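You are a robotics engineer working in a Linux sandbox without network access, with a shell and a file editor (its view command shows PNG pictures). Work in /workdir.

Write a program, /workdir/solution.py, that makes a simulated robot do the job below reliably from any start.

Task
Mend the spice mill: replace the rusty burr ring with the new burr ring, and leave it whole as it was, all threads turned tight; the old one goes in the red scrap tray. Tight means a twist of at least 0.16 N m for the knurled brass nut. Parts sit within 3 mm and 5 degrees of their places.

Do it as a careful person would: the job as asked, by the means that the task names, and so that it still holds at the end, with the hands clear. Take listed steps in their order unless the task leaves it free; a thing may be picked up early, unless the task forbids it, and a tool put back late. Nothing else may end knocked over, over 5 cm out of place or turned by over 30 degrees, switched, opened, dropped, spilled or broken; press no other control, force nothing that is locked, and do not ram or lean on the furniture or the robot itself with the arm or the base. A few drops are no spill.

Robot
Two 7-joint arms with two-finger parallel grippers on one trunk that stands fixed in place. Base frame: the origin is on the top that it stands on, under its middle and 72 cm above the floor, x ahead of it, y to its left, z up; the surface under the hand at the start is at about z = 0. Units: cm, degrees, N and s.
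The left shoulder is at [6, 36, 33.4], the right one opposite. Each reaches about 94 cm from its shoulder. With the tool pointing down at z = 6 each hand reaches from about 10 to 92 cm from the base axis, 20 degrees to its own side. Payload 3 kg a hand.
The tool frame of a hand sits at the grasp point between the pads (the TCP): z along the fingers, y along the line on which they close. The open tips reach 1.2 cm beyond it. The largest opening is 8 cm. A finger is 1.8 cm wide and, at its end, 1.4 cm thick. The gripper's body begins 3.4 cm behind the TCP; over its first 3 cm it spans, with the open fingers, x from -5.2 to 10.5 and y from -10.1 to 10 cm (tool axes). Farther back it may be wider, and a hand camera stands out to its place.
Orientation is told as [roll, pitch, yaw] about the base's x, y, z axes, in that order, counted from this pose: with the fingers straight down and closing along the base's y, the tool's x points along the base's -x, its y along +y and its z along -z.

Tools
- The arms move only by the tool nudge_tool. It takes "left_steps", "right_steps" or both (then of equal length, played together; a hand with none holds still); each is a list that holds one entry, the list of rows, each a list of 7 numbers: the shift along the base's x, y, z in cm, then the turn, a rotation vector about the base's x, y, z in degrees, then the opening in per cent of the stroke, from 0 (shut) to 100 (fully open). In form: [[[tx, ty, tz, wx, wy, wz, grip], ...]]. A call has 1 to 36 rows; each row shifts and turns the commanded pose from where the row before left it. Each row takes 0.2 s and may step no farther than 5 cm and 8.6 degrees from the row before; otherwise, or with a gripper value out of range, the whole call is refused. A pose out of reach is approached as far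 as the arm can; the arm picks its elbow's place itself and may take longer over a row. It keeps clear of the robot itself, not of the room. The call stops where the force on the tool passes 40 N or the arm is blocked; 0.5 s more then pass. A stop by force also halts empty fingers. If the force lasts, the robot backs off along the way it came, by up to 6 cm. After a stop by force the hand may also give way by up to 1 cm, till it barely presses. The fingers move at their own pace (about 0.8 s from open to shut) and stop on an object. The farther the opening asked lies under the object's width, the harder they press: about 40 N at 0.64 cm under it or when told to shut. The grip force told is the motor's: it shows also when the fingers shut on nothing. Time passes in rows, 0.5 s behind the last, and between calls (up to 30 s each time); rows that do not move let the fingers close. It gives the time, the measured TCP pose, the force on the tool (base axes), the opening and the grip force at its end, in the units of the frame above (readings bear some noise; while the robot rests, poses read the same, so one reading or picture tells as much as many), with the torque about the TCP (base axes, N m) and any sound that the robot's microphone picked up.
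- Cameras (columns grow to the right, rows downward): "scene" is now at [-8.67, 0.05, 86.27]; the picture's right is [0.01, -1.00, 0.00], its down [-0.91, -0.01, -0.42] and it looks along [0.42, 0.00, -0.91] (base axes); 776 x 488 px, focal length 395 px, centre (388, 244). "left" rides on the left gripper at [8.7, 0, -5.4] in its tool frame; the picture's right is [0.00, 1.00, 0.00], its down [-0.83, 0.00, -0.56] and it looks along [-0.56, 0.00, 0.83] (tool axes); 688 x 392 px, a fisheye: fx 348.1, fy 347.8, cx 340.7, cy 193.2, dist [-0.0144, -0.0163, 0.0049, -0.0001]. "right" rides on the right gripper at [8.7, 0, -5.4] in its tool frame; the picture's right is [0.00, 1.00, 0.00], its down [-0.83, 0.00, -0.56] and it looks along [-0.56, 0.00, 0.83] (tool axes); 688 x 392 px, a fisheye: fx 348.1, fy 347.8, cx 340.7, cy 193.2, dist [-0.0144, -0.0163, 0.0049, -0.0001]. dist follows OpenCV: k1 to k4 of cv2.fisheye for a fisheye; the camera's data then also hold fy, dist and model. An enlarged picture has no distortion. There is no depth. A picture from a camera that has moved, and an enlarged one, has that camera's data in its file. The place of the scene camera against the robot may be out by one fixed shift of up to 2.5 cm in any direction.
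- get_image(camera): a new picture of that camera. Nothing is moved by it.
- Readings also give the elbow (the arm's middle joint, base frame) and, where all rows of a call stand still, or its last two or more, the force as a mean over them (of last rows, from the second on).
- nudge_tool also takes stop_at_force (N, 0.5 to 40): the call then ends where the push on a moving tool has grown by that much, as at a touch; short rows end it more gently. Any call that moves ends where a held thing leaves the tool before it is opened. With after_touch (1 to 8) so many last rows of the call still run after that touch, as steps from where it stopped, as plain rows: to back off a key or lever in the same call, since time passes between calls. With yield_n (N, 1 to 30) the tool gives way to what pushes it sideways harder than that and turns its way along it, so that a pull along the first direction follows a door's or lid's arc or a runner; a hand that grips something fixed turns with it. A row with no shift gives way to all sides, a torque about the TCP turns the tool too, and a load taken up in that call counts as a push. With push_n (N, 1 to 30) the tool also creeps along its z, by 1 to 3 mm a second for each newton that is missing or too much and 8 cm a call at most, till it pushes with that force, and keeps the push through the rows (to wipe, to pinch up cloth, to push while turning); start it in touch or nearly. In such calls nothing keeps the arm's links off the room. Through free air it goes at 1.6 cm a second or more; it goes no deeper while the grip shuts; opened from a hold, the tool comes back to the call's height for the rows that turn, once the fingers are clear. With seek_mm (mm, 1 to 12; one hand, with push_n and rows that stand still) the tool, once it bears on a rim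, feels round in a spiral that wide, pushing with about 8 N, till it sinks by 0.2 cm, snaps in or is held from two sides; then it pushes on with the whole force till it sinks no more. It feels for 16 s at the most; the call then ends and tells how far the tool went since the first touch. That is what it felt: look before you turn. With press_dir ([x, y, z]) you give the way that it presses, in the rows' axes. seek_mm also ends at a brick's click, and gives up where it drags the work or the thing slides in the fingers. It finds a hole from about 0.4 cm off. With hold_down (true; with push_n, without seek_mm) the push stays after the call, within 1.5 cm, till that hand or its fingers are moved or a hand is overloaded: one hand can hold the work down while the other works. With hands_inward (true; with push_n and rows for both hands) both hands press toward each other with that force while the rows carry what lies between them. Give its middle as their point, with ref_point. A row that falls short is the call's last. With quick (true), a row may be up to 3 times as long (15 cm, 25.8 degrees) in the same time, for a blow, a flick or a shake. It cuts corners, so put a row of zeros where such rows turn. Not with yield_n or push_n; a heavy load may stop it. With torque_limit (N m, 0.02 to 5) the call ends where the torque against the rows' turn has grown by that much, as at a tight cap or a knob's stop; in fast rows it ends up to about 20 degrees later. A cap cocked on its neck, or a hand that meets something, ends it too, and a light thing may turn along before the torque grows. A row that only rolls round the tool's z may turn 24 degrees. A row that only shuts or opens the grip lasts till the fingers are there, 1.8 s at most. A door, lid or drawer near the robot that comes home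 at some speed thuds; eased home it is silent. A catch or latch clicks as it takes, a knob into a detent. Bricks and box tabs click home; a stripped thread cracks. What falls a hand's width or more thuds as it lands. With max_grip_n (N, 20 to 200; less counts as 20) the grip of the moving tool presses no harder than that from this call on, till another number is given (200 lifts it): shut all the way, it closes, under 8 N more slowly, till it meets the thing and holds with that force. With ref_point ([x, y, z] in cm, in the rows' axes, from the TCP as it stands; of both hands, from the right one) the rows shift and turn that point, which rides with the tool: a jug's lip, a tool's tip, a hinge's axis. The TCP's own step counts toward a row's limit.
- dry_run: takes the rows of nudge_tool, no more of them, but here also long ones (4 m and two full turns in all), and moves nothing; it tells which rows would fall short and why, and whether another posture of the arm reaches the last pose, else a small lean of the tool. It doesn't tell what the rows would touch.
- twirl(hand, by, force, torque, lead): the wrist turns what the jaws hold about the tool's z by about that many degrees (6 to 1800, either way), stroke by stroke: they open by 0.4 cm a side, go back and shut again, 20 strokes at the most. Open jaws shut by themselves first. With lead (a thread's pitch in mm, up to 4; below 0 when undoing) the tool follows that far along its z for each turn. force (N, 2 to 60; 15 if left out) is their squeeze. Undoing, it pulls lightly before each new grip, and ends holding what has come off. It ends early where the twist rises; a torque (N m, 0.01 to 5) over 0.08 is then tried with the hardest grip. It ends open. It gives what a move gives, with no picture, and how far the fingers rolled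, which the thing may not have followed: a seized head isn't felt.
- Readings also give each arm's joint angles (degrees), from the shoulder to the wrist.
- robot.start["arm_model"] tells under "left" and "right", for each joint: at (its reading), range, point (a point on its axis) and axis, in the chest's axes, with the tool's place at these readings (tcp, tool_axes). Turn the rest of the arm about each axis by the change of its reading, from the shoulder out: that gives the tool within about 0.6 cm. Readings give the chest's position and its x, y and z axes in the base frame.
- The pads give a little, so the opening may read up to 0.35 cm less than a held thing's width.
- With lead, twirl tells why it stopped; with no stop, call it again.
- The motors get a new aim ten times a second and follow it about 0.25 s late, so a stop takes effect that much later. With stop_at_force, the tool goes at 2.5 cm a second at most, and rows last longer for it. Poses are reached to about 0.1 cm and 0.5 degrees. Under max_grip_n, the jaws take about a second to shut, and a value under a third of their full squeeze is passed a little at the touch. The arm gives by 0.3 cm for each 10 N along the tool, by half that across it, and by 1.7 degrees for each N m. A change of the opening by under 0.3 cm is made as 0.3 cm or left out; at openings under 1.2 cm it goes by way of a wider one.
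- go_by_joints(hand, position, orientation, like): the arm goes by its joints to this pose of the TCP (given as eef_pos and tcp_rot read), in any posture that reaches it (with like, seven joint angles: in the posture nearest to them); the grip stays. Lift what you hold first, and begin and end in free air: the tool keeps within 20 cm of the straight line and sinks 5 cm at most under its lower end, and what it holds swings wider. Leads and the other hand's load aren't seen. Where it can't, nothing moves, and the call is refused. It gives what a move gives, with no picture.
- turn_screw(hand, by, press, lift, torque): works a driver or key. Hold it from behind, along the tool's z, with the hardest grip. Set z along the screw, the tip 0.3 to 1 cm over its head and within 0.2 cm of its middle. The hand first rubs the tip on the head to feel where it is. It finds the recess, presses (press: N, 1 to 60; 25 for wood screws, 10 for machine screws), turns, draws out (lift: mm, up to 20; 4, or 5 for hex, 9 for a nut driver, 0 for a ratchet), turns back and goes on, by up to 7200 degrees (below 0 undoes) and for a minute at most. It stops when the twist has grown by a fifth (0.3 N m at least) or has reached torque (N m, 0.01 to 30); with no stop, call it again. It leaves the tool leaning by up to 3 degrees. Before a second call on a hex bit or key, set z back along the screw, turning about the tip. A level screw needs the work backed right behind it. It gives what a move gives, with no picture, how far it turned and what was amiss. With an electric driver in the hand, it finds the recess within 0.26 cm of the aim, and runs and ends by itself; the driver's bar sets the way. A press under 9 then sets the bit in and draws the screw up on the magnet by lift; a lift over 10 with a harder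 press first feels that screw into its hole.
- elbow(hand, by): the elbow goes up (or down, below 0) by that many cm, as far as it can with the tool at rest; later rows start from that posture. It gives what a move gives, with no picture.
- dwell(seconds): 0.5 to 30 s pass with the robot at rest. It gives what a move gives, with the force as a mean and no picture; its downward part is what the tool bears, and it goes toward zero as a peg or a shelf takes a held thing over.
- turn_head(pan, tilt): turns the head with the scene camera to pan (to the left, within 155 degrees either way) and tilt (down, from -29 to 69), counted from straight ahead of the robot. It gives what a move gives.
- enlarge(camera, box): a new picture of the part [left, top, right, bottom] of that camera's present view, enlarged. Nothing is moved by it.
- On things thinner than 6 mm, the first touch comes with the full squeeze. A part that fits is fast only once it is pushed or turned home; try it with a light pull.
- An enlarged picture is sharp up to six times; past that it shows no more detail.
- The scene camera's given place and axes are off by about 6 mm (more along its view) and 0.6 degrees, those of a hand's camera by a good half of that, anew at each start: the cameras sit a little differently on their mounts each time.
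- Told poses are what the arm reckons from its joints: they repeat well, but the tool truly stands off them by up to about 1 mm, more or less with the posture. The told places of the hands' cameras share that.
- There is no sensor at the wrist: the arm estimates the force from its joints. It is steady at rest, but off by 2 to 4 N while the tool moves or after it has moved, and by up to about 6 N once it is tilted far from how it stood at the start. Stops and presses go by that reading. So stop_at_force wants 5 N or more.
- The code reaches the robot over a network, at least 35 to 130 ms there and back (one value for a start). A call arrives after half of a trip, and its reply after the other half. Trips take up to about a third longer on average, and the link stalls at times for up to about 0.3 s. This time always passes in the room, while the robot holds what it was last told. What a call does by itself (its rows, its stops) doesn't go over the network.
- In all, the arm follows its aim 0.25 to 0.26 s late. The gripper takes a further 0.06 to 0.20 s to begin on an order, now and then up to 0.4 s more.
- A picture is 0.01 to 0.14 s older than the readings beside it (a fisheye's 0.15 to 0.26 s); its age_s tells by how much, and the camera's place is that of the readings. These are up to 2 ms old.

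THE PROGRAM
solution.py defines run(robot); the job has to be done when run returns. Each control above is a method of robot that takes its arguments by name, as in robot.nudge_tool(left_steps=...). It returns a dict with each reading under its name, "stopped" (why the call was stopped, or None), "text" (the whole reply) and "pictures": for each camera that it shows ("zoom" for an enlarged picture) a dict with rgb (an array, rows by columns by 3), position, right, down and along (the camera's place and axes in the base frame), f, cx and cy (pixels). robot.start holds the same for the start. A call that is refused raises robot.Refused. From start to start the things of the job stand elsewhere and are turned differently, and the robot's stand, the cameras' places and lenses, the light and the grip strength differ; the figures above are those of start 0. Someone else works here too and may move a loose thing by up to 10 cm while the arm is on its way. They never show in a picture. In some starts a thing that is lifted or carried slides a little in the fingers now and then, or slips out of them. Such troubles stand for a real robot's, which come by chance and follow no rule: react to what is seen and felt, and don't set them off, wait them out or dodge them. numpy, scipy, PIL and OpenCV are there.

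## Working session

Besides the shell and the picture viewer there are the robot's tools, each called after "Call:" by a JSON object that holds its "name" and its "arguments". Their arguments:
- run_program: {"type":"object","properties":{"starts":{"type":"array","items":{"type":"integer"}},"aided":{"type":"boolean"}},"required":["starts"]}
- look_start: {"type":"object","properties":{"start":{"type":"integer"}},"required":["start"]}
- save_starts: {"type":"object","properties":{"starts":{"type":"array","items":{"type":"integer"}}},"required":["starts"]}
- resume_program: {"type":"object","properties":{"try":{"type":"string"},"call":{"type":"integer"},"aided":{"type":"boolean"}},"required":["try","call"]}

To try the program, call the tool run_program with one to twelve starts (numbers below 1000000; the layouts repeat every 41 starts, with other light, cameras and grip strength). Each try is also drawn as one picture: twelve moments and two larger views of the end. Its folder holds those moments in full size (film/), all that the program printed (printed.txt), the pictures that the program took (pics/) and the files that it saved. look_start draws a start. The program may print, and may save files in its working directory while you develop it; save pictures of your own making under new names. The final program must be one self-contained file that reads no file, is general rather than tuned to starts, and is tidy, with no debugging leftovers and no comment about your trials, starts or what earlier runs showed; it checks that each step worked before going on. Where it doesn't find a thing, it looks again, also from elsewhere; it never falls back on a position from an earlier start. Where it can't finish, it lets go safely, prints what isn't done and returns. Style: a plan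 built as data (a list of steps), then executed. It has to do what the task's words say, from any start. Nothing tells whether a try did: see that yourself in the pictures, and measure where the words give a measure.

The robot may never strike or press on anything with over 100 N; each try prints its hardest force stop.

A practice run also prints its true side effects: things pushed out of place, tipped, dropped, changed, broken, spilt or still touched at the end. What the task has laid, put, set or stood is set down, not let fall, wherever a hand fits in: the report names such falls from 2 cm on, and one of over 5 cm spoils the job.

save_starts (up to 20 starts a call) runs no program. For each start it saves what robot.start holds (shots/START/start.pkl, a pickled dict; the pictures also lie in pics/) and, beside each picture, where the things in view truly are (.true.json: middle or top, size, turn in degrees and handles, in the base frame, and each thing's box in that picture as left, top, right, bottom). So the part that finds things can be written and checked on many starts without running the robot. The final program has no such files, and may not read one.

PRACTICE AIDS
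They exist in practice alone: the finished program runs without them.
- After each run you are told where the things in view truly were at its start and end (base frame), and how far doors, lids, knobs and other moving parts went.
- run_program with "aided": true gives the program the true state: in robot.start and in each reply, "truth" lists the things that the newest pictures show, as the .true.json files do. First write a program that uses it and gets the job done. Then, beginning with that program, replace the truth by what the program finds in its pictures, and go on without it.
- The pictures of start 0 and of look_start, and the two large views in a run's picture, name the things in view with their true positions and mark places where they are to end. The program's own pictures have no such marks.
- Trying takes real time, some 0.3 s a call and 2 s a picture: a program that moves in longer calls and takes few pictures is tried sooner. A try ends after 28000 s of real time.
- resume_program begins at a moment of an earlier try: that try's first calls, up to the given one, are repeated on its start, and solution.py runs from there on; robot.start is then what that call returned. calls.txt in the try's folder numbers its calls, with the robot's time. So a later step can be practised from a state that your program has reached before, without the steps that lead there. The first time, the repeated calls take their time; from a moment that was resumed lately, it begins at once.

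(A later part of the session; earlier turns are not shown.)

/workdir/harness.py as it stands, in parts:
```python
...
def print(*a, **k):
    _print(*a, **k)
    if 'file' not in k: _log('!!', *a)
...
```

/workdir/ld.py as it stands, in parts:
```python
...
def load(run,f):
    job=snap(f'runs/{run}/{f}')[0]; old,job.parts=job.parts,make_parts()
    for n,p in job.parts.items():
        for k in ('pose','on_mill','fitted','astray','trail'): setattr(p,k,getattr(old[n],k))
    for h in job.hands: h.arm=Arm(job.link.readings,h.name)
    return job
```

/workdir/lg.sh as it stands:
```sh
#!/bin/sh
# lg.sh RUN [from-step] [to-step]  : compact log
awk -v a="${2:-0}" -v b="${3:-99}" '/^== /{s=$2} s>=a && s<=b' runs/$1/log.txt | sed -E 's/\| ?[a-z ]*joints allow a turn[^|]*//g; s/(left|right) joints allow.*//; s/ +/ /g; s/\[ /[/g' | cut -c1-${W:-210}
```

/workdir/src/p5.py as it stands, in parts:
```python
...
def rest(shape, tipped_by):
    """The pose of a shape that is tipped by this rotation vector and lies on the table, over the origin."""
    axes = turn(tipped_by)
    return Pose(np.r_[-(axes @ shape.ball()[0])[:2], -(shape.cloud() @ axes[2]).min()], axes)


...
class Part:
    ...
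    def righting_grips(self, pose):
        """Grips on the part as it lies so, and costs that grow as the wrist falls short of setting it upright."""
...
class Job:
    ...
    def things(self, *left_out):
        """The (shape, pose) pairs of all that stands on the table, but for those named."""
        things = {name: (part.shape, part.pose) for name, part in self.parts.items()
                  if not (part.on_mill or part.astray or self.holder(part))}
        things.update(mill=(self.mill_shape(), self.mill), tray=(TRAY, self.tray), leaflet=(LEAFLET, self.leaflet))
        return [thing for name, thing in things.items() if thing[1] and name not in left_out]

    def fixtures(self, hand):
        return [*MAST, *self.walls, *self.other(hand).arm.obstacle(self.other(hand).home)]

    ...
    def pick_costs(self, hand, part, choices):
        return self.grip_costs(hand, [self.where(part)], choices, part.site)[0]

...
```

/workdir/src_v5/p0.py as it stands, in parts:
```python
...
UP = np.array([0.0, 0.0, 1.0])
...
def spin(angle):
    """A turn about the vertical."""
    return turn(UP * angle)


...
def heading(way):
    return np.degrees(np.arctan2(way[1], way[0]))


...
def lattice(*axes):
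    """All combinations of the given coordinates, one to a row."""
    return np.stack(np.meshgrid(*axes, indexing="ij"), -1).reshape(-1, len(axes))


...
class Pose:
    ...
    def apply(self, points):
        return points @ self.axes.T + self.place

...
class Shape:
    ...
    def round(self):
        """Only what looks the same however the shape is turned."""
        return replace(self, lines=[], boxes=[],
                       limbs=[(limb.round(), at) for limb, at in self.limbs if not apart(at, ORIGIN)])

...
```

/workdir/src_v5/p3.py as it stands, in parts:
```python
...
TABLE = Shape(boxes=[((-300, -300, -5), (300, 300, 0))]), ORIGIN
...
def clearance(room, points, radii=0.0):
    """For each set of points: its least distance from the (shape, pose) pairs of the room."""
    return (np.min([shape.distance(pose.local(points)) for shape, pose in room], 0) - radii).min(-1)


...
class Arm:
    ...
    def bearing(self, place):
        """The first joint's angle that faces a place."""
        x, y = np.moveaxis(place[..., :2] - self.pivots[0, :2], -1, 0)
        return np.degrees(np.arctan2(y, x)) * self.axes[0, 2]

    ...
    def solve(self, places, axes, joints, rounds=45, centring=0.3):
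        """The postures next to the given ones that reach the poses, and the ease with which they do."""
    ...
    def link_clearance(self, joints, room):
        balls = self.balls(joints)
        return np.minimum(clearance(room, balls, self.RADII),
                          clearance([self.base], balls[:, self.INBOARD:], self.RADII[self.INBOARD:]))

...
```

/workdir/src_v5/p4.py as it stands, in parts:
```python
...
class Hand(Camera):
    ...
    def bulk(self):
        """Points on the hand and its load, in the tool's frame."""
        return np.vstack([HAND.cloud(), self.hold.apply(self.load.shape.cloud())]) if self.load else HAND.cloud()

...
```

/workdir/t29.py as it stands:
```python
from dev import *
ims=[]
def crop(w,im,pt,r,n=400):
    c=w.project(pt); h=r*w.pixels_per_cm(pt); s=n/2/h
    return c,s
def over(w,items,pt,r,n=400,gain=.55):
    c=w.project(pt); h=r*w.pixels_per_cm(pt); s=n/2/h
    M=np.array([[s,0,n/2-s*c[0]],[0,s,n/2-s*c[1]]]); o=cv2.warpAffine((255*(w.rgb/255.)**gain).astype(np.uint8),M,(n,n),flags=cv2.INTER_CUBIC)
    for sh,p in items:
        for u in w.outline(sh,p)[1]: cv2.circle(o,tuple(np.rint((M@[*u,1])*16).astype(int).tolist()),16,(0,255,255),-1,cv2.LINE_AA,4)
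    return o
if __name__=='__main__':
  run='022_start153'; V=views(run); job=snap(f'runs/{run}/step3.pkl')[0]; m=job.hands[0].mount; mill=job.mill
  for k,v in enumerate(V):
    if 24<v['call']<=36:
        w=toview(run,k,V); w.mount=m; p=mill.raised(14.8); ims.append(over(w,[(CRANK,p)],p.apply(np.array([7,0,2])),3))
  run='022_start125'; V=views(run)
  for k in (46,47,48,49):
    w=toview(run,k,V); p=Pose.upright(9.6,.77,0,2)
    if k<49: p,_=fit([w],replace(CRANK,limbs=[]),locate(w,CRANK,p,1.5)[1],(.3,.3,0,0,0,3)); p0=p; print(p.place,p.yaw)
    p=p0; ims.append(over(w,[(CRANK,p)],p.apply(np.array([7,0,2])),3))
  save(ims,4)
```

View /tmp/v213.png

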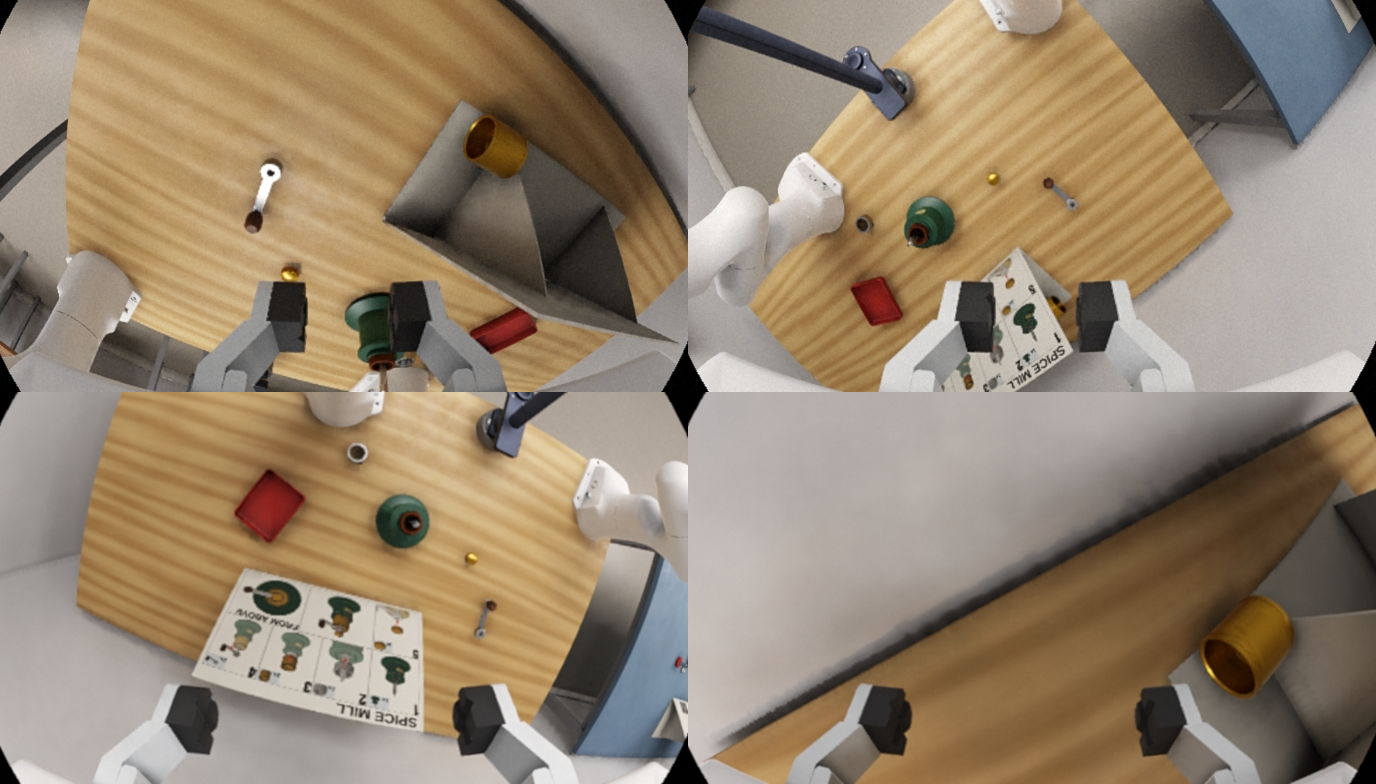

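```bash
cd /workdir && cat ld.py dev.py; cat mock.py
```

```text
from t29 import *
def load(run,f):
    job=snap(f'runs/{run}/{f}')[0]; old,job.parts=job.parts,make_parts()
    for n,p in job.parts.items():
        for k in ('pose','on_mill','fitted','astray','trail'): setattr(p,k,getattr(old[n],k))
    for h in job.hands: h.arm=Arm(job.link.readings,h.name)
    return job
import json,pickle,glob,sys,time
for _f in sorted(glob.glob('/workdir/src/p*.py')): exec(compile(open(_f).read(),_f,'exec'))
def shot(f):
    c={k:np.array(v) if isinstance(v,list) else v for k,v in json.load(open(f[:-4]+'.json')).items()}
    c['rgb']=cv2.imread(f)[...,::-1]; return c
def draw(view,items,others=(),gain=.7,col=((0,255,255),(255,0,255),(0,0,255),(255,255,255)),up=1):
    o=(255*(view.rgb/255.)**gain).astype(np.uint8); o=cv2.resize(o,None,fx=up,fy=up,interpolation=cv2.INTER_CUBIC)
    for i,(s,p) in enumerate(items):
        for u in view.outline(s,p,[x for x in items if x[0] is not s]+list(others))[1]:
            cv2.circle(o,tuple(np.rint(((u+.5)*up-.5)*16).astype(int).tolist()),16,col[i%4],-1,cv2.LINE_AA,4)
    return o
def save(ims,cols,name='a',w=None):
    if w: ims=[cv2.resize(i,(w,int(i.shape[0]*w/i.shape[1])),interpolation=cv2.INTER_AREA) for i in ims]
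    H=max(i.shape[0] for i in ims);W=max(i.shape[1] for i in ims); o=np.zeros((H*((len(ims)+cols-1)//cols),W*cols,3),np.uint8)
    for k,i in enumerate(ims): o[k//cols*H:k//cols*H+i.shape[0],k%cols*W:k%cols*W+i.shape[1]]=i
    cv2.imwrite(f'/workdir/pics/{name}.png',o[...,::-1])
np.set_printoptions(precision=3,suppress=True,linewidth=160)

def RPY(r): return Rotation.from_euler('xyz',r,degrees=True).as_matrix()@TOOL_DOWN
NOM=Pose(np.array([8.7,0,-5.4]),np.column_stack([[0,1,0],[-.8257,0,-.5642],[-.5642,0,.8257]]))
def dm(m,n=NOM): d=n.inverse()@m; return np.r_[d.place,Rotation.from_matrix(d.axes).as_rotvec(degrees=True)]
def toolof(r,h): return Pose(np.array(r[h+'_eef_pos']),RPY(r[h+'_tcp_rot']))
M0=NOM@Pose(np.array([.118,.15,-.168]),turn([.013,-.226,-.243]))
def old(name):
    c=shot(glob.glob('/workdir/runs/%s_start0/pics/%s*.png'%tuple(name.split('/')))[0]); return View(c,View(c).mount@NOM.inverse(),M0)
def planeview(v,P,o,e1,e2,half,n=520,st=.5,gain=.6):
    a=np.linspace(-half,half,n); g=lattice(-a,a); o,e1,e2=map(np.array,(o,e1,e2)); px=v.project(P.apply(o+g[:,1:]*e1+g[:,:1]*e2)).reshape(n,n,2).astype(np.float32)
    im=(255*(cv2.remap(v.rgb,px,None,cv2.INTER_CUBIC)/255.)**gain).astype(np.uint8); c1,c2=o@e1,o@e2
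    for x in np.arange(np.ceil((c1-half)/st)*st,c1+half,st):
        for y in np.arange(np.ceil((c2-half)/st)*st,c2+half,st):
            u=(int((x-c1+half)/2/half*n),int((half-y+c2)/2/half*n)); cv2.circle(im,u,1,(255,0,255),-1); cv2.putText(im,'%.1f'%y,(0,u[1]),0,.4,(0,0,255))
        cv2.putText(im,'%.1f'%x,(u[0]-10,12),0,.4,(0,0,255))
    return im

class _U(pickle.Unpickler):
    def persistent_load(s,n): return None if n=='#robot' else globals().get(n) or type(n,(),{})
def snap(f): return _U(open(f,'rb')).load()
def views(run):
    out=[]; pics=sorted(glob.glob(f'/workdir/runs/{run}/pics/*.png'))
    with open(f'/workdir/runs/{run}/views.pkl','rb') as h:
        while True:
            try: out.append(pickle.load(h))
            except EOFError: return out
def toview(run,v):
    f=[p for p in glob.glob(f'/workdir/runs/{run}/pics/%03d_*.png'%v['call'])]; f=[p for p in f if 'zoom' in p] or [p for p in f if v['cam'] in p]
    return View(dict(v['shot'],rgb=cv2.imread(f[0])[...,::-1]),Pose(*v['tool']),Pose(*v['mount']))
def P(t,z=0): return Pose.upright(*t.get('centre',t.get('top'))[:2],z,t['yaw'])
def toview(run,k,V=None):
    V=V or views(run); v=V[k]; pics=[p for p in sorted(glob.glob(f'/workdir/runs/{run}/pics/*.png'),key=lambda p:(int(p.split('/')[-1].split('_')[0]),p)) if '/000_' not in p][-len(V):]
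    w=View(dict(v['shot'],rgb=cv2.imread(pics[k])[...,::-1]),Pose(*v['tool']),Pose(*v['mount'])); w.info=v; return w
exec(open('dev.py').read())
import traceback
class R:
    class Refused(Exception): pass
    def __init__(s,d):
        s.start=d; s.r={k:v for k,v in d.items()}; s.A={h:Arm(d,h) for h in('left','right')}; s.width=0; s.n=0; s.log=[]
    def put(s,h,q):
        T=s.A[h].tool(q); s.r[h+'_joint angles']=q; s.r[h+'_eef_pos']=T.place; s.r[h+'_tcp_rot']=Rotation.from_matrix(T.axes@TOOL_DOWN).as_euler('xyz',degrees=True); s.r['stopped']=None; return s.r
    def go_by_joints(s,hand,position,orientation,like):
        s.n+=1; q,e=s.A[hand].solve(np.array([position]),RPY(orientation)[None],np.array([like],float),10,0); return s.put(hand,q[0])
    def nudge_tool(s,left_steps=None,right_steps=None,**k):
        h='left' if left_steps else 'right'; rows=np.array((left_steps or right_steps)[0]); T=toolof(s.r,h)
        assert np.linalg.norm(rows[0,:3])<5 and np.linalg.norm(rows[0,3:6])<8.6
        q,e=s.A[h].solve((T.place+rows[:,:3].sum(0))[None],(turn(rows[:,3:6].sum(0))@T.axes)[None],np.array([s.r[h+'_joint angles']],float),15,0)
        if not e[0]: s.log.append('SHORT')
        s.r[h+'_finger_gap']=max(rows[-1,6]*.08,s.width if rows[-1,6]==0 else 0); return s.put(h,q[0])
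    def twirl(s,by,**k): return dict(s.r,stopped='come off torque asked for',**{'fingers rolled':2200})
Camera.picture=lambda s:None; Camera.close_up=lambda s,*a:None
locate_held=locate=lambda v,sh,p,*a,**k:(1.,p); fit=lambda v,sh,p,*a,**k:(p,NOM); match=lambda *a:1.
_pick=Job.pick
def pick(s,hand,part,choices,*a,**k):
    s.link.robot.width=choices[0].width; _pick(s,hand,part,choices,*a,**k); g=hand.hold.inverse(); s.link.robot.log.append('%s:%s%s'%(hand.name[0],part.name[:3],('%d'%np.degrees(np.arcsin(g.axes[2,0]))) if 'ring' in part.name else ''))
Job.pick=pick; Job.hunt=lambda s,n,last,*a:last
Job.insert=lambda s,hand,seat:hand.feel(seat@hand.hold.inverse())
_sd=Job.set_down
def sd(s,hand,t): s.link.robot.log.append('(%d,%d)'%tuple(t.place[:2])); _sd(s,hand,t)
Job.set_down=sd
_ap=Job.approach
def ap(s,hand,goals,site,onward=0):
    b=_ap(s,hand,goals,site,onward); c=s.landings(hand,[goals[b]],site)[0][0]
    if c>3: s.link.robot.log.append('[%s %.0f]'%(site[:4],c))
    return b
Job.approach=ap
def survey_of(L):
    for f in sorted(glob.glob('runs/0[2-9]*_start*/step1.pkl'),reverse=True):
        if int(f.split('start')[1].split('/')[0])%41==L:
            for g in (f,f.replace('step1','step2')):
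                try: j=snap(g)[0]
                except Exception: continue
                if j.mill and j.tray: return j,views(f.split('/')[1])[5]['truth']
def make(s):
    d=pickle.load(open(f'shots/{s}/start.pkl','rb')); j,T=survey_of(s); r=R(d); job=Job(r)
    job.walls=[(WALL,p) for _,p in j.walls]; job.bare=j.bare; job.leaflet=j.leaflet
    job.mill,job.tray=P(T['green spice mill']),P(T['scrap']); job.parts['new ring'].pose=P(T['new burr ring'])
    for h in job.hands: h.swing(h.home); h.home[0]=h.arm.bearing(job.mill.place)
    return job,r
def trial(s,edit=None):
    t0=time.time(); job,r=make(s)
    if edit: edit(job)
    ok=all(attempt(job,*st) for st in PLAN[2:])
    print(s,'OK' if ok else 'FAIL',' '.join(r.log),'swings',r.n,'%.0fs'%(time.time()-t0),flush=True)
if __name__=='__main__':
    for s in map(int,sys.argv[1:]):
        try: trial(s)
        except Exception: print(s,traceback.format_exc()[-700:])
```

```bash
cd /workdir && cat src/p2.py
```

```text
# -------------------------------------------------------------------- vision

CHANCE = 0.3    # the share of a shape's edges that a picture may bear out by chance


class View:
    """A picture with its camera, which sits at `mount` on the tool that carries it.

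    `blinds` are the (shape, pose) pairs that ride on the tool and stand in the picture.
    """

    EDGE = 0.035    # the slope of log brightness, per pixel, that counts as a clear edge

    def __init__(self, shot, tool=ORIGIN, mount=None, blinds=()):
        told = Pose(np.array(shot["position"], float),
                    np.column_stack([shot[key] for key in ("right", "down", "along")]))
        self.shot, self.tool, self.mount, self.blinds = shot, tool, mount or tool.inverse() @ told, blinds
        self.rgb = np.ascontiguousarray(shot["rgb"], np.uint8)
        self.size = np.array(self.rgb.shape[1::-1])
        self.tone = cv2.GaussianBlur(np.log(self.rgb.astype(np.float32) + 30), (0, 0), 1.0)
        self.maps = {}

    @property
    def eye(self):
        return self.tool.apply(self.mount.place)

    def project(self, points, mount=None):
        x, y, z = np.moveaxis((self.tool @ (mount or self.mount)).local(points), -1, 0)
        scale = 1 / np.maximum(z, 1e-3)
        if self.shot.get("model") == "fisheye":
            radius = np.hypot(x, y) + 1e-9
            angle = np.minimum(np.arctan2(radius, z), 1.4)
            scale = angle * np.polyval([*self.shot["dist"][::-1], 1], angle ** 2) / radius
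        return np.stack([self.shot["cx"] + self.shot["f"] * scale * x,
                         self.shot["cy"] + self.shot.get("fy", self.shot["f"]) * scale * y], -1)

    def shows(self, pixels, border=3):
        return ((pixels >= border) & (pixels < self.size - 1 - border)).all(-1)

    def pixels_per_cm(self, point):
        return self.shot["f"] / np.linalg.norm(point - self.eye)

    def pick(self, picture, pixels):
        """The values of a picture of this view's size at the nearest pixels."""
        column, row = np.moveaxis(np.clip(np.rint(pixels), 0, self.size - 1).astype(int), -1, 0)
        return picture[row, column]

    def hidden(self, points, things):
        """Which of the points lie behind one of the (shape, pose) pairs."""
        hidden = np.zeros(len(points), bool)
        for shape, pose in things:
            hidden |= shape.hides(pose.local(points), pose.local(self.eye))
        return hidden

    def outline(self, shape, pose, others=()):
        """The shape's edge points in sight: in its own frame, as pixels, and their normals."""
        points, ways = shape.edges(pose.local(self.eye))
        world = pose.apply(points)
        pixels = self.project(world)
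        along = self.project(world + 0.01 * ways @ pose.axes.T) - pixels
        length = np.linalg.norm(along, axis=1)
        seen = self.shows(pixels) & (length > 0.002 * self.pixels_per_cm(pose.place))
        seen &= ~self.hidden(world, [(shape, pose), *others, *(blind for blind in self.blinds if blind[0] is not shape)])
        return points[seen], pixels[seen], along[seen, ::-1] * [1, -1] / length[seen, None]

    def edges_near(self, pixels, normals, reach):
        """For each pixel: how far along its normal the likeliest edge lies, and how clear it is."""
        steps = np.arange(-int(reach) - 3, int(reach) + 4)
        profile = 0
        for aside in (-2, 0, 2):
            at = (pixels + aside * normals[:, ::-1] * [1, -1])[:, None] + steps[:, None] * normals[:, None]
            profile = profile + cv2.remap(self.tone, at.astype(np.float32), None, cv2.INTER_LINEAR,
                                          borderMode=cv2.BORDER_REPLICATE) / 3
        slope = np.sqrt(((profile[:, 2:] - profile[:, :-2]) ** 2).mean(2)) / 2
        before, here, after = slope[:, :-2], slope[:, 1:-1], slope[:, 2:]
        clear = np.tanh(here / self.EDGE) ** 2 * (here >= before) * (here > after)
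        best = np.arange(len(pixels)), np.argmax(clear * np.exp(-2 * (steps[2:-2] / reach) ** 2), 1)
        bend = np.minimum(before[best] - 2 * here[best] + after[best], -1e-6)
        offset = steps[2:-2][best[1]] + np.clip((before[best] - after[best]) / (2 * bend), -0.5, 0.5)
        return offset, clear[best]

    def edge_maps(self, slack):
        """For eight directions: how clear an edge lies within `slack` pixels of each pixel."""
        size = 2 * max(1, int(slack)) + 1
        if size not in self.maps:
            gx, gy = (cv2.Sobel(self.tone, cv2.CV_32F, *order, scale=1 / 8) for order in ((1, 0), (0, 1)))
            xx, xy, yy = (cv2.GaussianBlur(t.mean(2), (0, 0), 1.0) for t in (gx * gx, gx * gy, gy * gy))
            maps = []
            for angle in np.arange(8) * np.pi / 8:
                c, s = np.cos(angle), np.sin(angle)
                across = np.maximum(c * c * xx + 2 * c * s * xy + s * s * yy, 0)
                sharp = np.sqrt(across) - 2 * np.sqrt(np.maximum(xx + yy - across, 0))
                clear = np.tanh(np.maximum(sharp, 0) / self.EDGE).astype(np.float32)
                maps.append(cv2.dilate(clear, np.ones((size, size), np.uint8)))
            self.maps[size] = np.stack(maps, -1)
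        return self.maps[size]


def direction_bins(normals):
    return np.rint(np.arctan2(normals[:, 1], normals[:, 0]) * 8 / np.pi).astype(int) % 8


def match(view, shape, pose, others=()):
    """The share of the shape's edges that the picture bears out; little, if little of it is in sight."""
    _, pixels, normals = view.outline(shape, pose, others)
    if len(pixels) < 8:
        return 0.0
    least = len(shape.edges(pose.local(view.eye))[0]) / 4
    slack = max(1.2, 0.04 * view.pixels_per_cm(pose.place))
    offset, clear = view.edges_near(pixels, normals, 2 * slack)
    return float(np.sum(clear * np.exp(-0.5 * (offset / slack) ** 2)) / max(len(pixels), least))


def search(view, shape, pose, radius, rise=0.0, taken=()):
    """The likeliest (score, pose) pairs of a shape that is shifted level by up to `radius`, upright by `rise`.

    It is not looked for in or behind the (shape, pose) pairs in `taken`.
    """
    step = max(0.08, radius / 60)
    maps = view.edge_maps(0.6 * step * view.pixels_per_cm(pose.place))
    points, _, normals = view.outline(shape, pose)
    if len(points) < 20:
        return []
    keep = np.linspace(0, len(points) - 1, min(len(points), 120)).astype(int)
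    span = np.arange(-radius, radius + step / 2, step)
    shifts = lattice(span, span, np.arange(-rise, rise + step / 2, step))
    score, directions = np.zeros(len(shifts)), direction_bins(normals[keep])
    weights = np.bincount(directions)[directions] ** -0.5       # one long edge alone is not to count for much
    for point, direction, weight in zip(pose.apply(points[keep]), directions, weights / weights.sum()):
        pixels = view.project(point + shifts)
        score += view.pick(maps[..., direction], pixels) * view.shows(pixels) * weight
    score = gaussian_filter(score.reshape(len(span), len(span), -1), 0.7).ravel()
    score[view.hidden(pose.apply(shape.ball()[0]) + shifts, taken)] = 0
    found = []
    for _ in range(3 + int(radius / 3)):
        shift = shifts[np.argmax(score)]
        found.append((score.max(), pose.shifted(shift)))
        score[np.linalg.norm(shifts - shift, axis=1) < 4 * step] = 0
    return [lead for lead in found if lead[0] > 0]


def search_yaw(view, shape, pose, span, others=()):
    """The pose, turned about its axis by up to `span`, that suits the straight edges best."""
    turns = np.arange(-span, span + 1, 2.0)
    poses = [Pose(pose.place, pose.axes @ spin(by)) for by in turns]
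    maps = view.edge_maps(0.04 * view.pixels_per_cm(pose.place))
    scores = []
    for turned in poses:
        _, pixels, normals = view.outline(shape.unround(), turned, others)
        bins = direction_bins(normals)
        scores.append((view.pick(maps, pixels)[np.arange(len(bins)), bins] - CHANCE).sum())
    return poses[int(np.argmax(np.convolve(scores, [1, 2, 1], "same") * np.where(np.abs(turns) < 9, 1.1, 1)))]


def fit(views, shape, pose, doubt, others=(), mount_doubt=(0,) * 6, reach=0.2):
    """Draws a shape onto the edges of the pictures and returns its pose and the camera's mount.

    `doubt` tells how far the given pose may be out in x, y, z and in its turns about them,
    `mount_doubt` the same for the camera; what has no doubt stays as it is.
    """
    doubts = np.array([*doubt, *mount_doubt], float)
    free = np.flatnonzero(doubts)
    first_mount = views[0].mount
    pivot = pose.apply(UP * (shape.rims[0][1] if shape.rims else 0))

    def unpack(values):
        change = np.zeros(12)
        change[free] = values * doubts[free]
        rotation = turn(change[3:6])
        place = pivot + change[:3] + rotation @ (pose.place - pivot)
        return Pose(place, rotation @ pose.axes), first_mount @ Pose(change[6:9], turn(change[9:]))

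    def misses(values):
        moved, mount = unpack(values)
        return np.concatenate([((view.project(moved.apply(points), mount) - goals) * normals).sum(1)
                               for view, points, goals, normals in pairs])

    values = np.zeros(len(free))
    for window in np.geomspace(reach, 0.06, 7):
        moved, mount = unpack(values)
        pairs, weights, widths = [], [], []
        for view in views:
            view.mount = mount
            points, pixels, normals = view.outline(shape, moved, others)
            if len(points) < 20:
                continue
            scale = view.pixels_per_cm(pivot)
            width = max(2.5, window * scale)
            offset, clear = view.edges_near(pixels, normals, width)
            pairs.append((view, points, pixels + offset[:, None] * normals, normals))
            weights.append(clear * 30 / len(points) / max(0.4, 0.015 * scale) ** 2)
            widths.append(np.full(len(points), 0.4 * width))
        if not pairs:
            break
        weights, widths = np.concatenate(weights), np.concatenate(widths)
        for _ in range(3):
            miss = misses(values)
            slopes = np.column_stack([(misses(values + 0.01 * unit) - miss) / 0.01 for unit in np.eye(len(free))])
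            weighted = slopes.T * (weights / (1 + (miss / widths) ** 2) ** 2)
            values = values - np.linalg.solve(weighted @ slopes + np.eye(len(free)), weighted @ miss + values)
    return unpack(values)


def mount_from_fingers(view):
    """Where a hand's camera sits, as told by the fingers in its picture."""
    shape = view.blinds[0][0]
    poses = [fit([view], shape, pose, (0.3, 0.3, 0.3, 0, 0, 0), reach=0.12)[0]
             for _, pose in search(view, shape, view.tool, 1.2, rise=1.2)]
    quality, seen = best_of((match(view, shape, pose), pose) for pose in poses)
    return seen.inverse() @ view.tool @ view.mount if quality > 0.4 else view.mount


def locate(view, shape, guess, radius, yaw_span=0, others=(), taken=(), rise=0.0):
    """How well the picture shows an upright shape near the guess, and its pose; `others` may hide it."""
    def turned(pose):
        pose = search_yaw(view, shape, pose, yaw_span, others)
        return fit([view], shape, pose, (0.2, 0.2, 0.1, 0, 0, 3), others, reach=0.12)[0]

    plain = shape.round()
    poses = [fit([view], plain, pose, (0.3, 0.3, 0.1 + rise / 4, 0, 0, 0), others, reach=0.25)[0]
             for _, pose in search(view, plain, guess, radius, rise, taken)]
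    results = [(match(view, plain, pose, others), pose) for pose in poses]
    if yaw_span:
        poses = [turned(pose) for quality, pose in results if quality > 0.6 * best_of(results)[0]]
        results = [(match(view, shape, pose, others), pose) for pose in poses]
    return best_of(results)


def locate_tipped(view, shape, rest, place, radius, others=(), taken=()):
    """The likeliest (match, pose) pairs of a shape that rests otherwise than upright, turned any way."""
    yaws = range(0, 360, 10) if shape.lines or rest.lean < 179 else [0]
    leads = [lead for yaw in yaws for lead in search(view, shape, Pose(place, spin(yaw)) @ rest, radius, 0, taken)]
    doubt = (0.3, 0.3, 0.1, 3, 3, 6) if shape.lines else (0.3, 0.3, 0.1, 0, 0, 6 * (len(yaws) > 1))
    poses = []
    for _, pose in sorted(leads, key=lambda lead: -lead[0]):
        if len(poses) < 4 + radius and sum(apart(pose, other) < 2.5 for other in poses) < 4:
            poses.append(pose)
    poses = [fit([view], shape, pose, doubt, others, reach=0.3)[0] for pose in poses]
    return [(match(view, shape, pose, others), pose) for pose in poses]


def locate_held(view, shape, guess, yaw_doubt):
    """How well the picture shows a shape between the fingers, where it may have slid or swivelled, and its pose."""
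    def drawn(pose):
        level, _ = fit([view], shape, pose, (0.3, 0.3, 0.15, 0, 0, yaw_doubt), reach=0.35)
        leaning, _ = fit([view], shape, level, (0.2, 0.2, 0.15, 5, 5, yaw_doubt), reach=0.2)
        seen = leaning if (level.inverse() @ leaning).lean > 2.5 else level
        return match(view, shape, seen), seen

    quality, seen = drawn(guess)
    if quality < 0.6:
        swivelled = [view.tool @ Pose(np.zeros(3), turn([0, by, 0])) @ view.tool.inverse() @ guess
                     for by in range(-40, 41, 10)]
        rival = best_of(drawn(lead) for pose in swivelled for _, lead in search(view, shape, pose, 0.9, 0.9)[:2])
        if rival[0] > quality + 0.1:
            return rival
    return quality, seen


def evidence(view, shape, pose, others=()):
    """By how many edge points the picture speaks for a pose rather than against it."""
    return (match(view, shape, pose, others) - CHANCE) * len(view.outline(shape, pose, others)[0]) if pose else -np.inf


# ------------------------------------------------- the table, seen from above

CELL = 0.5
MAP_X, MAP_Y = np.arange(-50, 120, CELL), np.arange(-125, 115, CELL)
MAP = lattice(MAP_X, MAP_Y, [0.0]).reshape(len(MAP_X), len(MAP_Y), 3)
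UNSEEN, OTHER, WOOD, GREEN, RED = range(5)
TRAY_HALF, TRAY_HEIGHT, TRAY_FLOOR = np.array([5.5, 6.5]), 2.5, 0.4
LEAFLET_HALF, LEAFLET_HEIGHT = np.array([21.0, 9.65]), 26.5


def colours(view):
    """Sorts the pixels by colour, judged against the table's wood in the same picture."""
    red, green, blue = np.moveaxis(view.tone, -1, 0)
    warmth, redness = red - blue, red - green
    likely = (warmth > 0.3) & (warmth < 1.1) & (redness > 0.05) & (redness < 0.5 * warmth)
    if likely.mean() < 0.02:
        return np.full(red.shape, OTHER)
    warmth, redness = warmth - np.median(warmth[likely]), redness - np.median(redness[likely])
    return np.select([(warmth > -0.26) & (warmth < 0.35) & (np.abs(redness) < 0.17),
                      (redness < -0.33) & (green > blue - 0.03), (redness > 0.35) & (redness > warmth)],
                     [WOOD, GREEN, RED], OTHER)


class Overhead:
    """The colours of one picture, laid out on level maps."""

    def __init__(self, view):
        self.view, self.colours, self.levels = view, colours(view), {}

    def at(self, z):
        if z not in self.levels:
            view, points = self.view, MAP + UP * z
            pixels = view.project(points)
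            seen = view.shows(pixels)
            seen[seen] = ~view.hidden(points[seen], view.blinds)
            self.levels[z] = np.where(seen, view.pick(self.colours, pixels), UNSEEN)
        return self.levels[z]


def share(layer, points):
    """For each cell of a map: its mean over the points, counted from that cell."""
    cells = np.rint(points[:, :2] / CELL).astype(int)
    middle = np.abs(cells).max()
    kernel = np.zeros((2 * middle + 1,) * 2, np.float32)
    np.add.at(kernel, tuple((cells + middle).T), 1 / len(cells))
    return cv2.filter2D(layer.astype(np.float32), -1, kernel, borderType=cv2.BORDER_CONSTANT)


def annulus(inner, outer):
    return np.vstack([circle(radius) for radius in np.linspace(inner, outer, 4)])


def frame(half):
    """Points along a rectangle."""
    run = np.linspace(-1, 1, 15)
    return np.vstack([lattice(run, [-1, 1], [0]), lattice([-1, 1], run, [0])]) * [*half, 0]


def peak(score):
    """The best score of a map and its place."""
    cell = np.unravel_index(np.argmax(score), score.shape)
    return float(score[cell]), MAP[cell]


def bare_table(overheads):
    """The cells in which some picture shows the table's wood."""
    wood = np.any([overhead.at(0) == WOOD for overhead in overheads], 0).astype(np.uint8)
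    wood = cv2.morphologyEx(cv2.medianBlur(wood, 3), cv2.MORPH_OPEN, np.ones((5, 5)))
    _, labels, stats, _ = cv2.connectedComponentsWithStats(wood)
    return (wood > 0) & (stats[labels, cv2.CC_STAT_AREA] * CELL ** 2 > 300)


def table_sides(bare):
    """The table's four sides as (outward direction, distance from the origin), nearest first."""
    corners = cv2.boxPoints(cv2.minAreaRect(MAP[bare][:, :2].astype(np.float32)))
    outward = (corners + np.roll(corners, 1, 0)) / 2 - corners.mean(0)
    outward /= np.linalg.norm(outward, axis=1)[:, None]
    return sorted(((np.array([*way, 0.0]), float(way @ corner)) for way, corner in zip(outward, corners)),
                  key=lambda side: side[1])


def spot_leaflet(overheads, bare, inside):
    """The leaflet stands like a tent: no picture shows wood through it, some show wood at its foot."""
    heights = (1.0, 9.0, 17.0, 25.0)
    solid = [~np.any([overhead.at(z) == WOOD for overhead in overheads], 0) for z in heights]
    length, depth = LEAFLET_HALF
    run = np.linspace(0.7 - length, length - 0.7, 30)
    foot = np.vstack([lattice(run, [-depth - 1.2], [0]), lattice([-length - 1.5, length + 1.5], np.linspace(-depth, 0, 8), [0])])
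    results = []
    for yaw in np.arange(-180, 1, 3.0):
        score = share(bare, foot @ spin(yaw).T)
        for z, layer in zip(heights, solid):
            face = lattice(run, [0.5 - depth * (1 - z / LEAFLET_HEIGHT)], [0])
            score += share(layer & inside, face @ spin(yaw).T) * (0.7 if z == heights[0] else 0.1)
        value, place = peak(score)
        results.append((value, Pose(place, spin(yaw))))
    value, pose = best_of(results)
    return pose if value > 1.5 else None


def spot_tray(overhead):
    """How well the picture shows the red tray, and its pose."""
    layer, results = overhead.at(TRAY_HEIGHT - 0.5), []
    red = (layer == RED).astype(float) - (layer == WOOD)
    for yaw in np.arange(-90, 90, 5.0):
        within = np.vstack([frame(TRAY_HALF - 0.6), frame(TRAY_HALF / 2)]) @ spin(yaw).T
        score = share(red, within) - 0.7 * share(red, frame(TRAY_HALF + 1.2) @ spin(yaw).T)
        value, place = peak(score * (share(layer == RED, within) > 0.15) / 1.7)
        results.append((value, Pose(place, spin(yaw))))
    return best_of(results)


def spot_mill(overhead, bare):
    """For each cell: how much it looks like the mill's green foot on the wood."""
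    return share(overhead.at(1) == GREEN, annulus(4.2, 5.6)) * share(bare, annulus(7.5, 9))


def spot_ring(overhead, inside):
    """For each cell: how much it looks like a grey hoop with a darker middle, on the wood."""
    view, top = overhead.view, 2.2
    likely = inside & (share(overhead.at(top) == WOOD, annulus(3.0, 4.0)) > 0.5)
    middles, hoop, core = MAP[likely] + UP * top, 0, 0
    for way in circle(1, count=12):
        inner, rim, outer = (view.pick(view.tone, view.project(middles + r * way)) for r in (0.8, 1.85, 3.0))
        core += np.tanh((rim[:, 2] - inner[:, 2]) / 0.15) / 12
        hoop += np.tanh((outer[:, 0] - outer[:, 2] - rim[:, 0] + rim[:, 2]) / 0.15) / 12
    score = np.zeros(likely.shape)
    score[likely] = np.maximum(core, 0) * np.maximum(hoop, 0)
    return score
```

```bash
cd /workdir && cat > t70.py <<'E'
from ld import *
job=load('041_start201','step8.pkl')
hop=job.parts['hopper']
pose=Pose(np.array([16.6,-44.2,0]),spin(-50))@rest(hop.shape,[0,90,0]); hop.pose=pose
print(pose.place,heading(pose.axes[:,2]))
ch,on=hop.righting_grips(pose)
for h in job.hands:
    print(h.name,job.pick_costs(h,hop,ch).round(1))
h=job.hands[1]; arm=h.arm
room=job.fixtures(h)+job.things('hopper'); near=[TABLE,*job.things()]
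for g in ch:
    G=pose@g; pts=G.apply(h.bulk())
    print('yaw %.0f tilt %.0f'%(G.yaw,np.degrees(np.arcsin(-G.axes[2,0]))),'room',[round(float(clearance(room,pts+UP*z)),1) for z in (0,5,10)],'trunk',[round(float(clearance(arm.trunk,pts+UP*z)),1) for z in (0,5,10)])
    seeds = lattice([0], [40], np.linspace(-90, 90, 11), [125], [-90, 0, 90], [55], [-45]); seeds[:,0]=arm.bearing(G.place)-seeds[:,2]
    n=len(seeds); lo=arm.solve(np.tile(G.place,(n,1)),np.tile(G.axes,(n,1,1)),seeds); hi=arm.solve(np.tile(G.place+UP*10,(n,1)),np.tile(G.axes,(n,1,1)),lo[0],12,0)
    ok=np.flatnonzero(lo[1]>0)
    for i in ok[:40:8]:
        print('    ',lo[0][i].round(),'ease %.2f %.2f'%(lo[1][i],hi[1][i]),'margin %.0f %.0f'%tuple(np.minimum(j[i]-arm.low,arm.high-j[i]).min() for j in (lo[0],hi[0])),'link %.1f %.1f'%tuple(arm.link_clearance(j[i:i+1],room+near)[0] for j in (lo[0],hi[0])))
print(arm.low,arm.high)
E
OMP_NUM_THREADS=1 python t70.py
```

```text
[ 14.897 -42.17    2.87 ] -50.00000000000001
left [inf inf inf inf inf inf inf inf inf inf]
right [inf inf inf inf inf inf inf inf inf inf]
yaw -50 tilt 28 room [13.6, 14.9, 17.1] trunk [0.0, 0.0, 0.0]
yaw -50 tilt 10 room [12.8, 14.8, 17.2] trunk [0.0, 0.0, 0.0]
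yaw -50 tilt -8 room [10.6, 13.7, 16.8] trunk [0.0, 0.0, 0.0]
yaw -50 tilt -27 room [8.7, 11.4, 15.3] trunk [0.0, 0.0, 0.0]
yaw -50 tilt -45 room [6.4, 9.5, 12.8] trunk [0.0, 0.0, 0.0]
     [ 41.  38. -63. 165.  52.  65. -34.] ease 0.31 0.28 margin 9 4 link 6.1 5.4
     [ 43.  41. -64. 165.  55.  68. -35.] ease 0.32 0.28 margin 9 4 link 5.9 5.4
     [-29.  11. -12. 169.  12.  45.  -3.] ease 0.42 0.42 margin 5 2 link 7.5 7.1
     [-98.  17.  45. 169. -16.  46.  17.] ease 0.24 0.27 margin 5 3 link 7.5 5.5
     [-125.  -64.  113.  162.   68.   89.  -45.] ease 0.44 0.38 margin 12 7 link 4.2 6.3
yaw 130 tilt 28 room [4.0, 6.8, 11.2] trunk [1.3, 1.3, 1.3]
yaw 130 tilt 10 room [6.2, 10.3, 14.9] trunk [0.0, 0.0, 0.0]
     [-64.  18.  40. 168. 136. -10.  70.] ease 0.11 0.00 margin 6 1 link 4.6 4.6
yaw 130 tilt -8 room [9.7, 13.9, 17.2] trunk [0.0, 0.0, 0.0]
yaw 130 tilt -27 room [13.3, 14.9, 17.4] trunk [0.0, 0.0, 0.0]
yaw 130 tilt -45 room [11.4, 12.6, 15.2] trunk [0.0, 0.0, 0.0]
[-164.  -99. -164.    6. -164.  -33. -209.] [164.  99. 164. 174. 164. 179. 119.]
```

```bash
cd /workdir && for r in 200 201 212; do echo "#### $r"; W=200 ./lg.sh 041_start$r | grep -B9 -A12 'not between' | grep -v 'enlarge\|get_image\|dwell\|evidence\|> identify\|locate_tipped'| cut -c1-150; done
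```

```text
#### 200
 #190 t480 cpu1.3 go_by r [41.63, -24.76, 12.38] [0.3, 45.0, -72.7] F [0.6, -2.8, -0.3] gap 5.99 q [-2 5 4 151 56 55 29] d2 
 #191 t481 nudge r [41.63, -24.76, 12.37] [0.3, 45.0, -72.6] F [0.7, -3.0, -0.2] gap 8.01 
 #194 t483 nudge r [41.63, -24.76, 12.36] [0.3, 45.0, -72.6] F [0.6, -2.9, -0.3] gap 5.99 
 locate (41.64 -24.74 0.00|69.7^0.0) r3 -> (41.29 -24.57 -0.01|69.8^0.0) q 0.80
 #195 t488 nudge r {'stop_at_force': 7.0} [41.26, -24.55, 3.26] [-0.2, 45.0, -72.9] F [1.0, -2.3, -0.3] gap 5.99 
 fit (41.29 -24.57 0.00|69.8^0.0) -> (41.27 -24.58 0.00|69.8^0.0)
 match 0.01
!! put the new ring in the mill: the new ring is not between the fingers
 #198 t491 nudge r [41.23, -24.56, 12.37] [-0.2, 44.9, -72.9] F [0.0, -2.1, -1.4] gap 5.99 
> recover new ring
> hunt new ring (41.29 -24.57 0.00|69.8^0.0) 
 locate (41.29 -24.57 0.00|-0.0^0.0) r15 -> (52.06 -20.61 0.01|-53.4^0.0) q 0.14
#### 201
 #247 t657 go_by l [34.47, -39.83, 12.43] [0.1, -14.0, -14.3] F [1.4, 0.7, -0.7] gap 6.01 q [59 64 24 55 -38 61 72] d2 
 #248 t658 nudge l [34.52, -39.85, 12.41] [0.1, -14.0, -14.3] F [1.2, 0.8, -0.2] gap 7.99 
 #251 t661 nudge l [34.52, -39.85, 12.41] [0.1, -14.0, -14.3] F [1.2, 0.7, -0.2] gap 6.01 
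 locate (34.49 -39.84 0.00|-66.9^0.0) r3 -> (34.50 -39.92 -0.01|-67.5^0.0) q 0.82
 #252 t665 nudge l {'stop_at_force': 7.0} [34.45, -39.84, 3.28] [0.1, -13.9, -14.9] F [1.1, 0.0, -0.8] gap 6.01 
 fit (34.50 -39.92 0.00|-67.5^0.0) -> (34.57 -40.01 0.02|-67.8^0.0)
 match 0.13
!! put the new ring in the mill: the new ring is not between the fingers
 #255 t669 nudge l [34.5, -39.82, 12.44] [0.1, -13.9, -14.9] F [0.3, 0.8, -0.2] gap 6.01 
> recover new ring
> hunt new ring (34.50 -39.92 0.00|-67.5^0.0) 
 locate (34.50 -39.92 0.00|-0.0^0.0) r15 -> (27.89 -45.29 -0.00|84.6^0.0) q 0.83
#### 212
 #241 t523 go_by l [42.16, -23.05, 11.41] [-0.1, 0.1, 141.0] F [-0.1, 0.7, -0.1] gap 4.37 q [65 40 -7 93 6 47 -164] d2 
 #242 t525 nudge l [42.18, -23.06, 11.41] [-0.2, 0.1, 141.0] F [0.2, 1.0, 0.3] gap 7.96 
 #245 t527 nudge l [42.18, -23.06, 11.41] [-0.1, 0.1, 141.0] F [0.3, 1.0, 0.3] gap 4.37 
 locate (42.20 -23.05 0.00|129.1^0.0) r3 -> (42.24 -23.02 -0.14|129.4^0.0) q 0.66
 #246 t532 nudge l {'stop_at_force': 7.0} [42.23, -23.02, 2.24] [-0.1, 0.0, 141.5] F [0.1, 0.2, 1.4] gap 4.37 
 fit (42.24 -23.02 0.00|129.4^0.0) -> (42.28 -23.06 -0.00|130.1^0.0)
 match 0.03
!! put the crank back: the crank is not between the fingers
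 #249 t535 nudge l [42.24, -23.03, 11.47] [0.0, -0.2, 141.5] F [0.4, 0.6, 0.4] gap 4.37 
> recover crank
> hunt crank (42.24 -23.02 0.00|129.4^0.0) 
 locate (42.24 -23.02 0.00|-0.0^0.0) r15 -> (36.29 -23.18 -0.17|156.7^0.0) q 0.72
```

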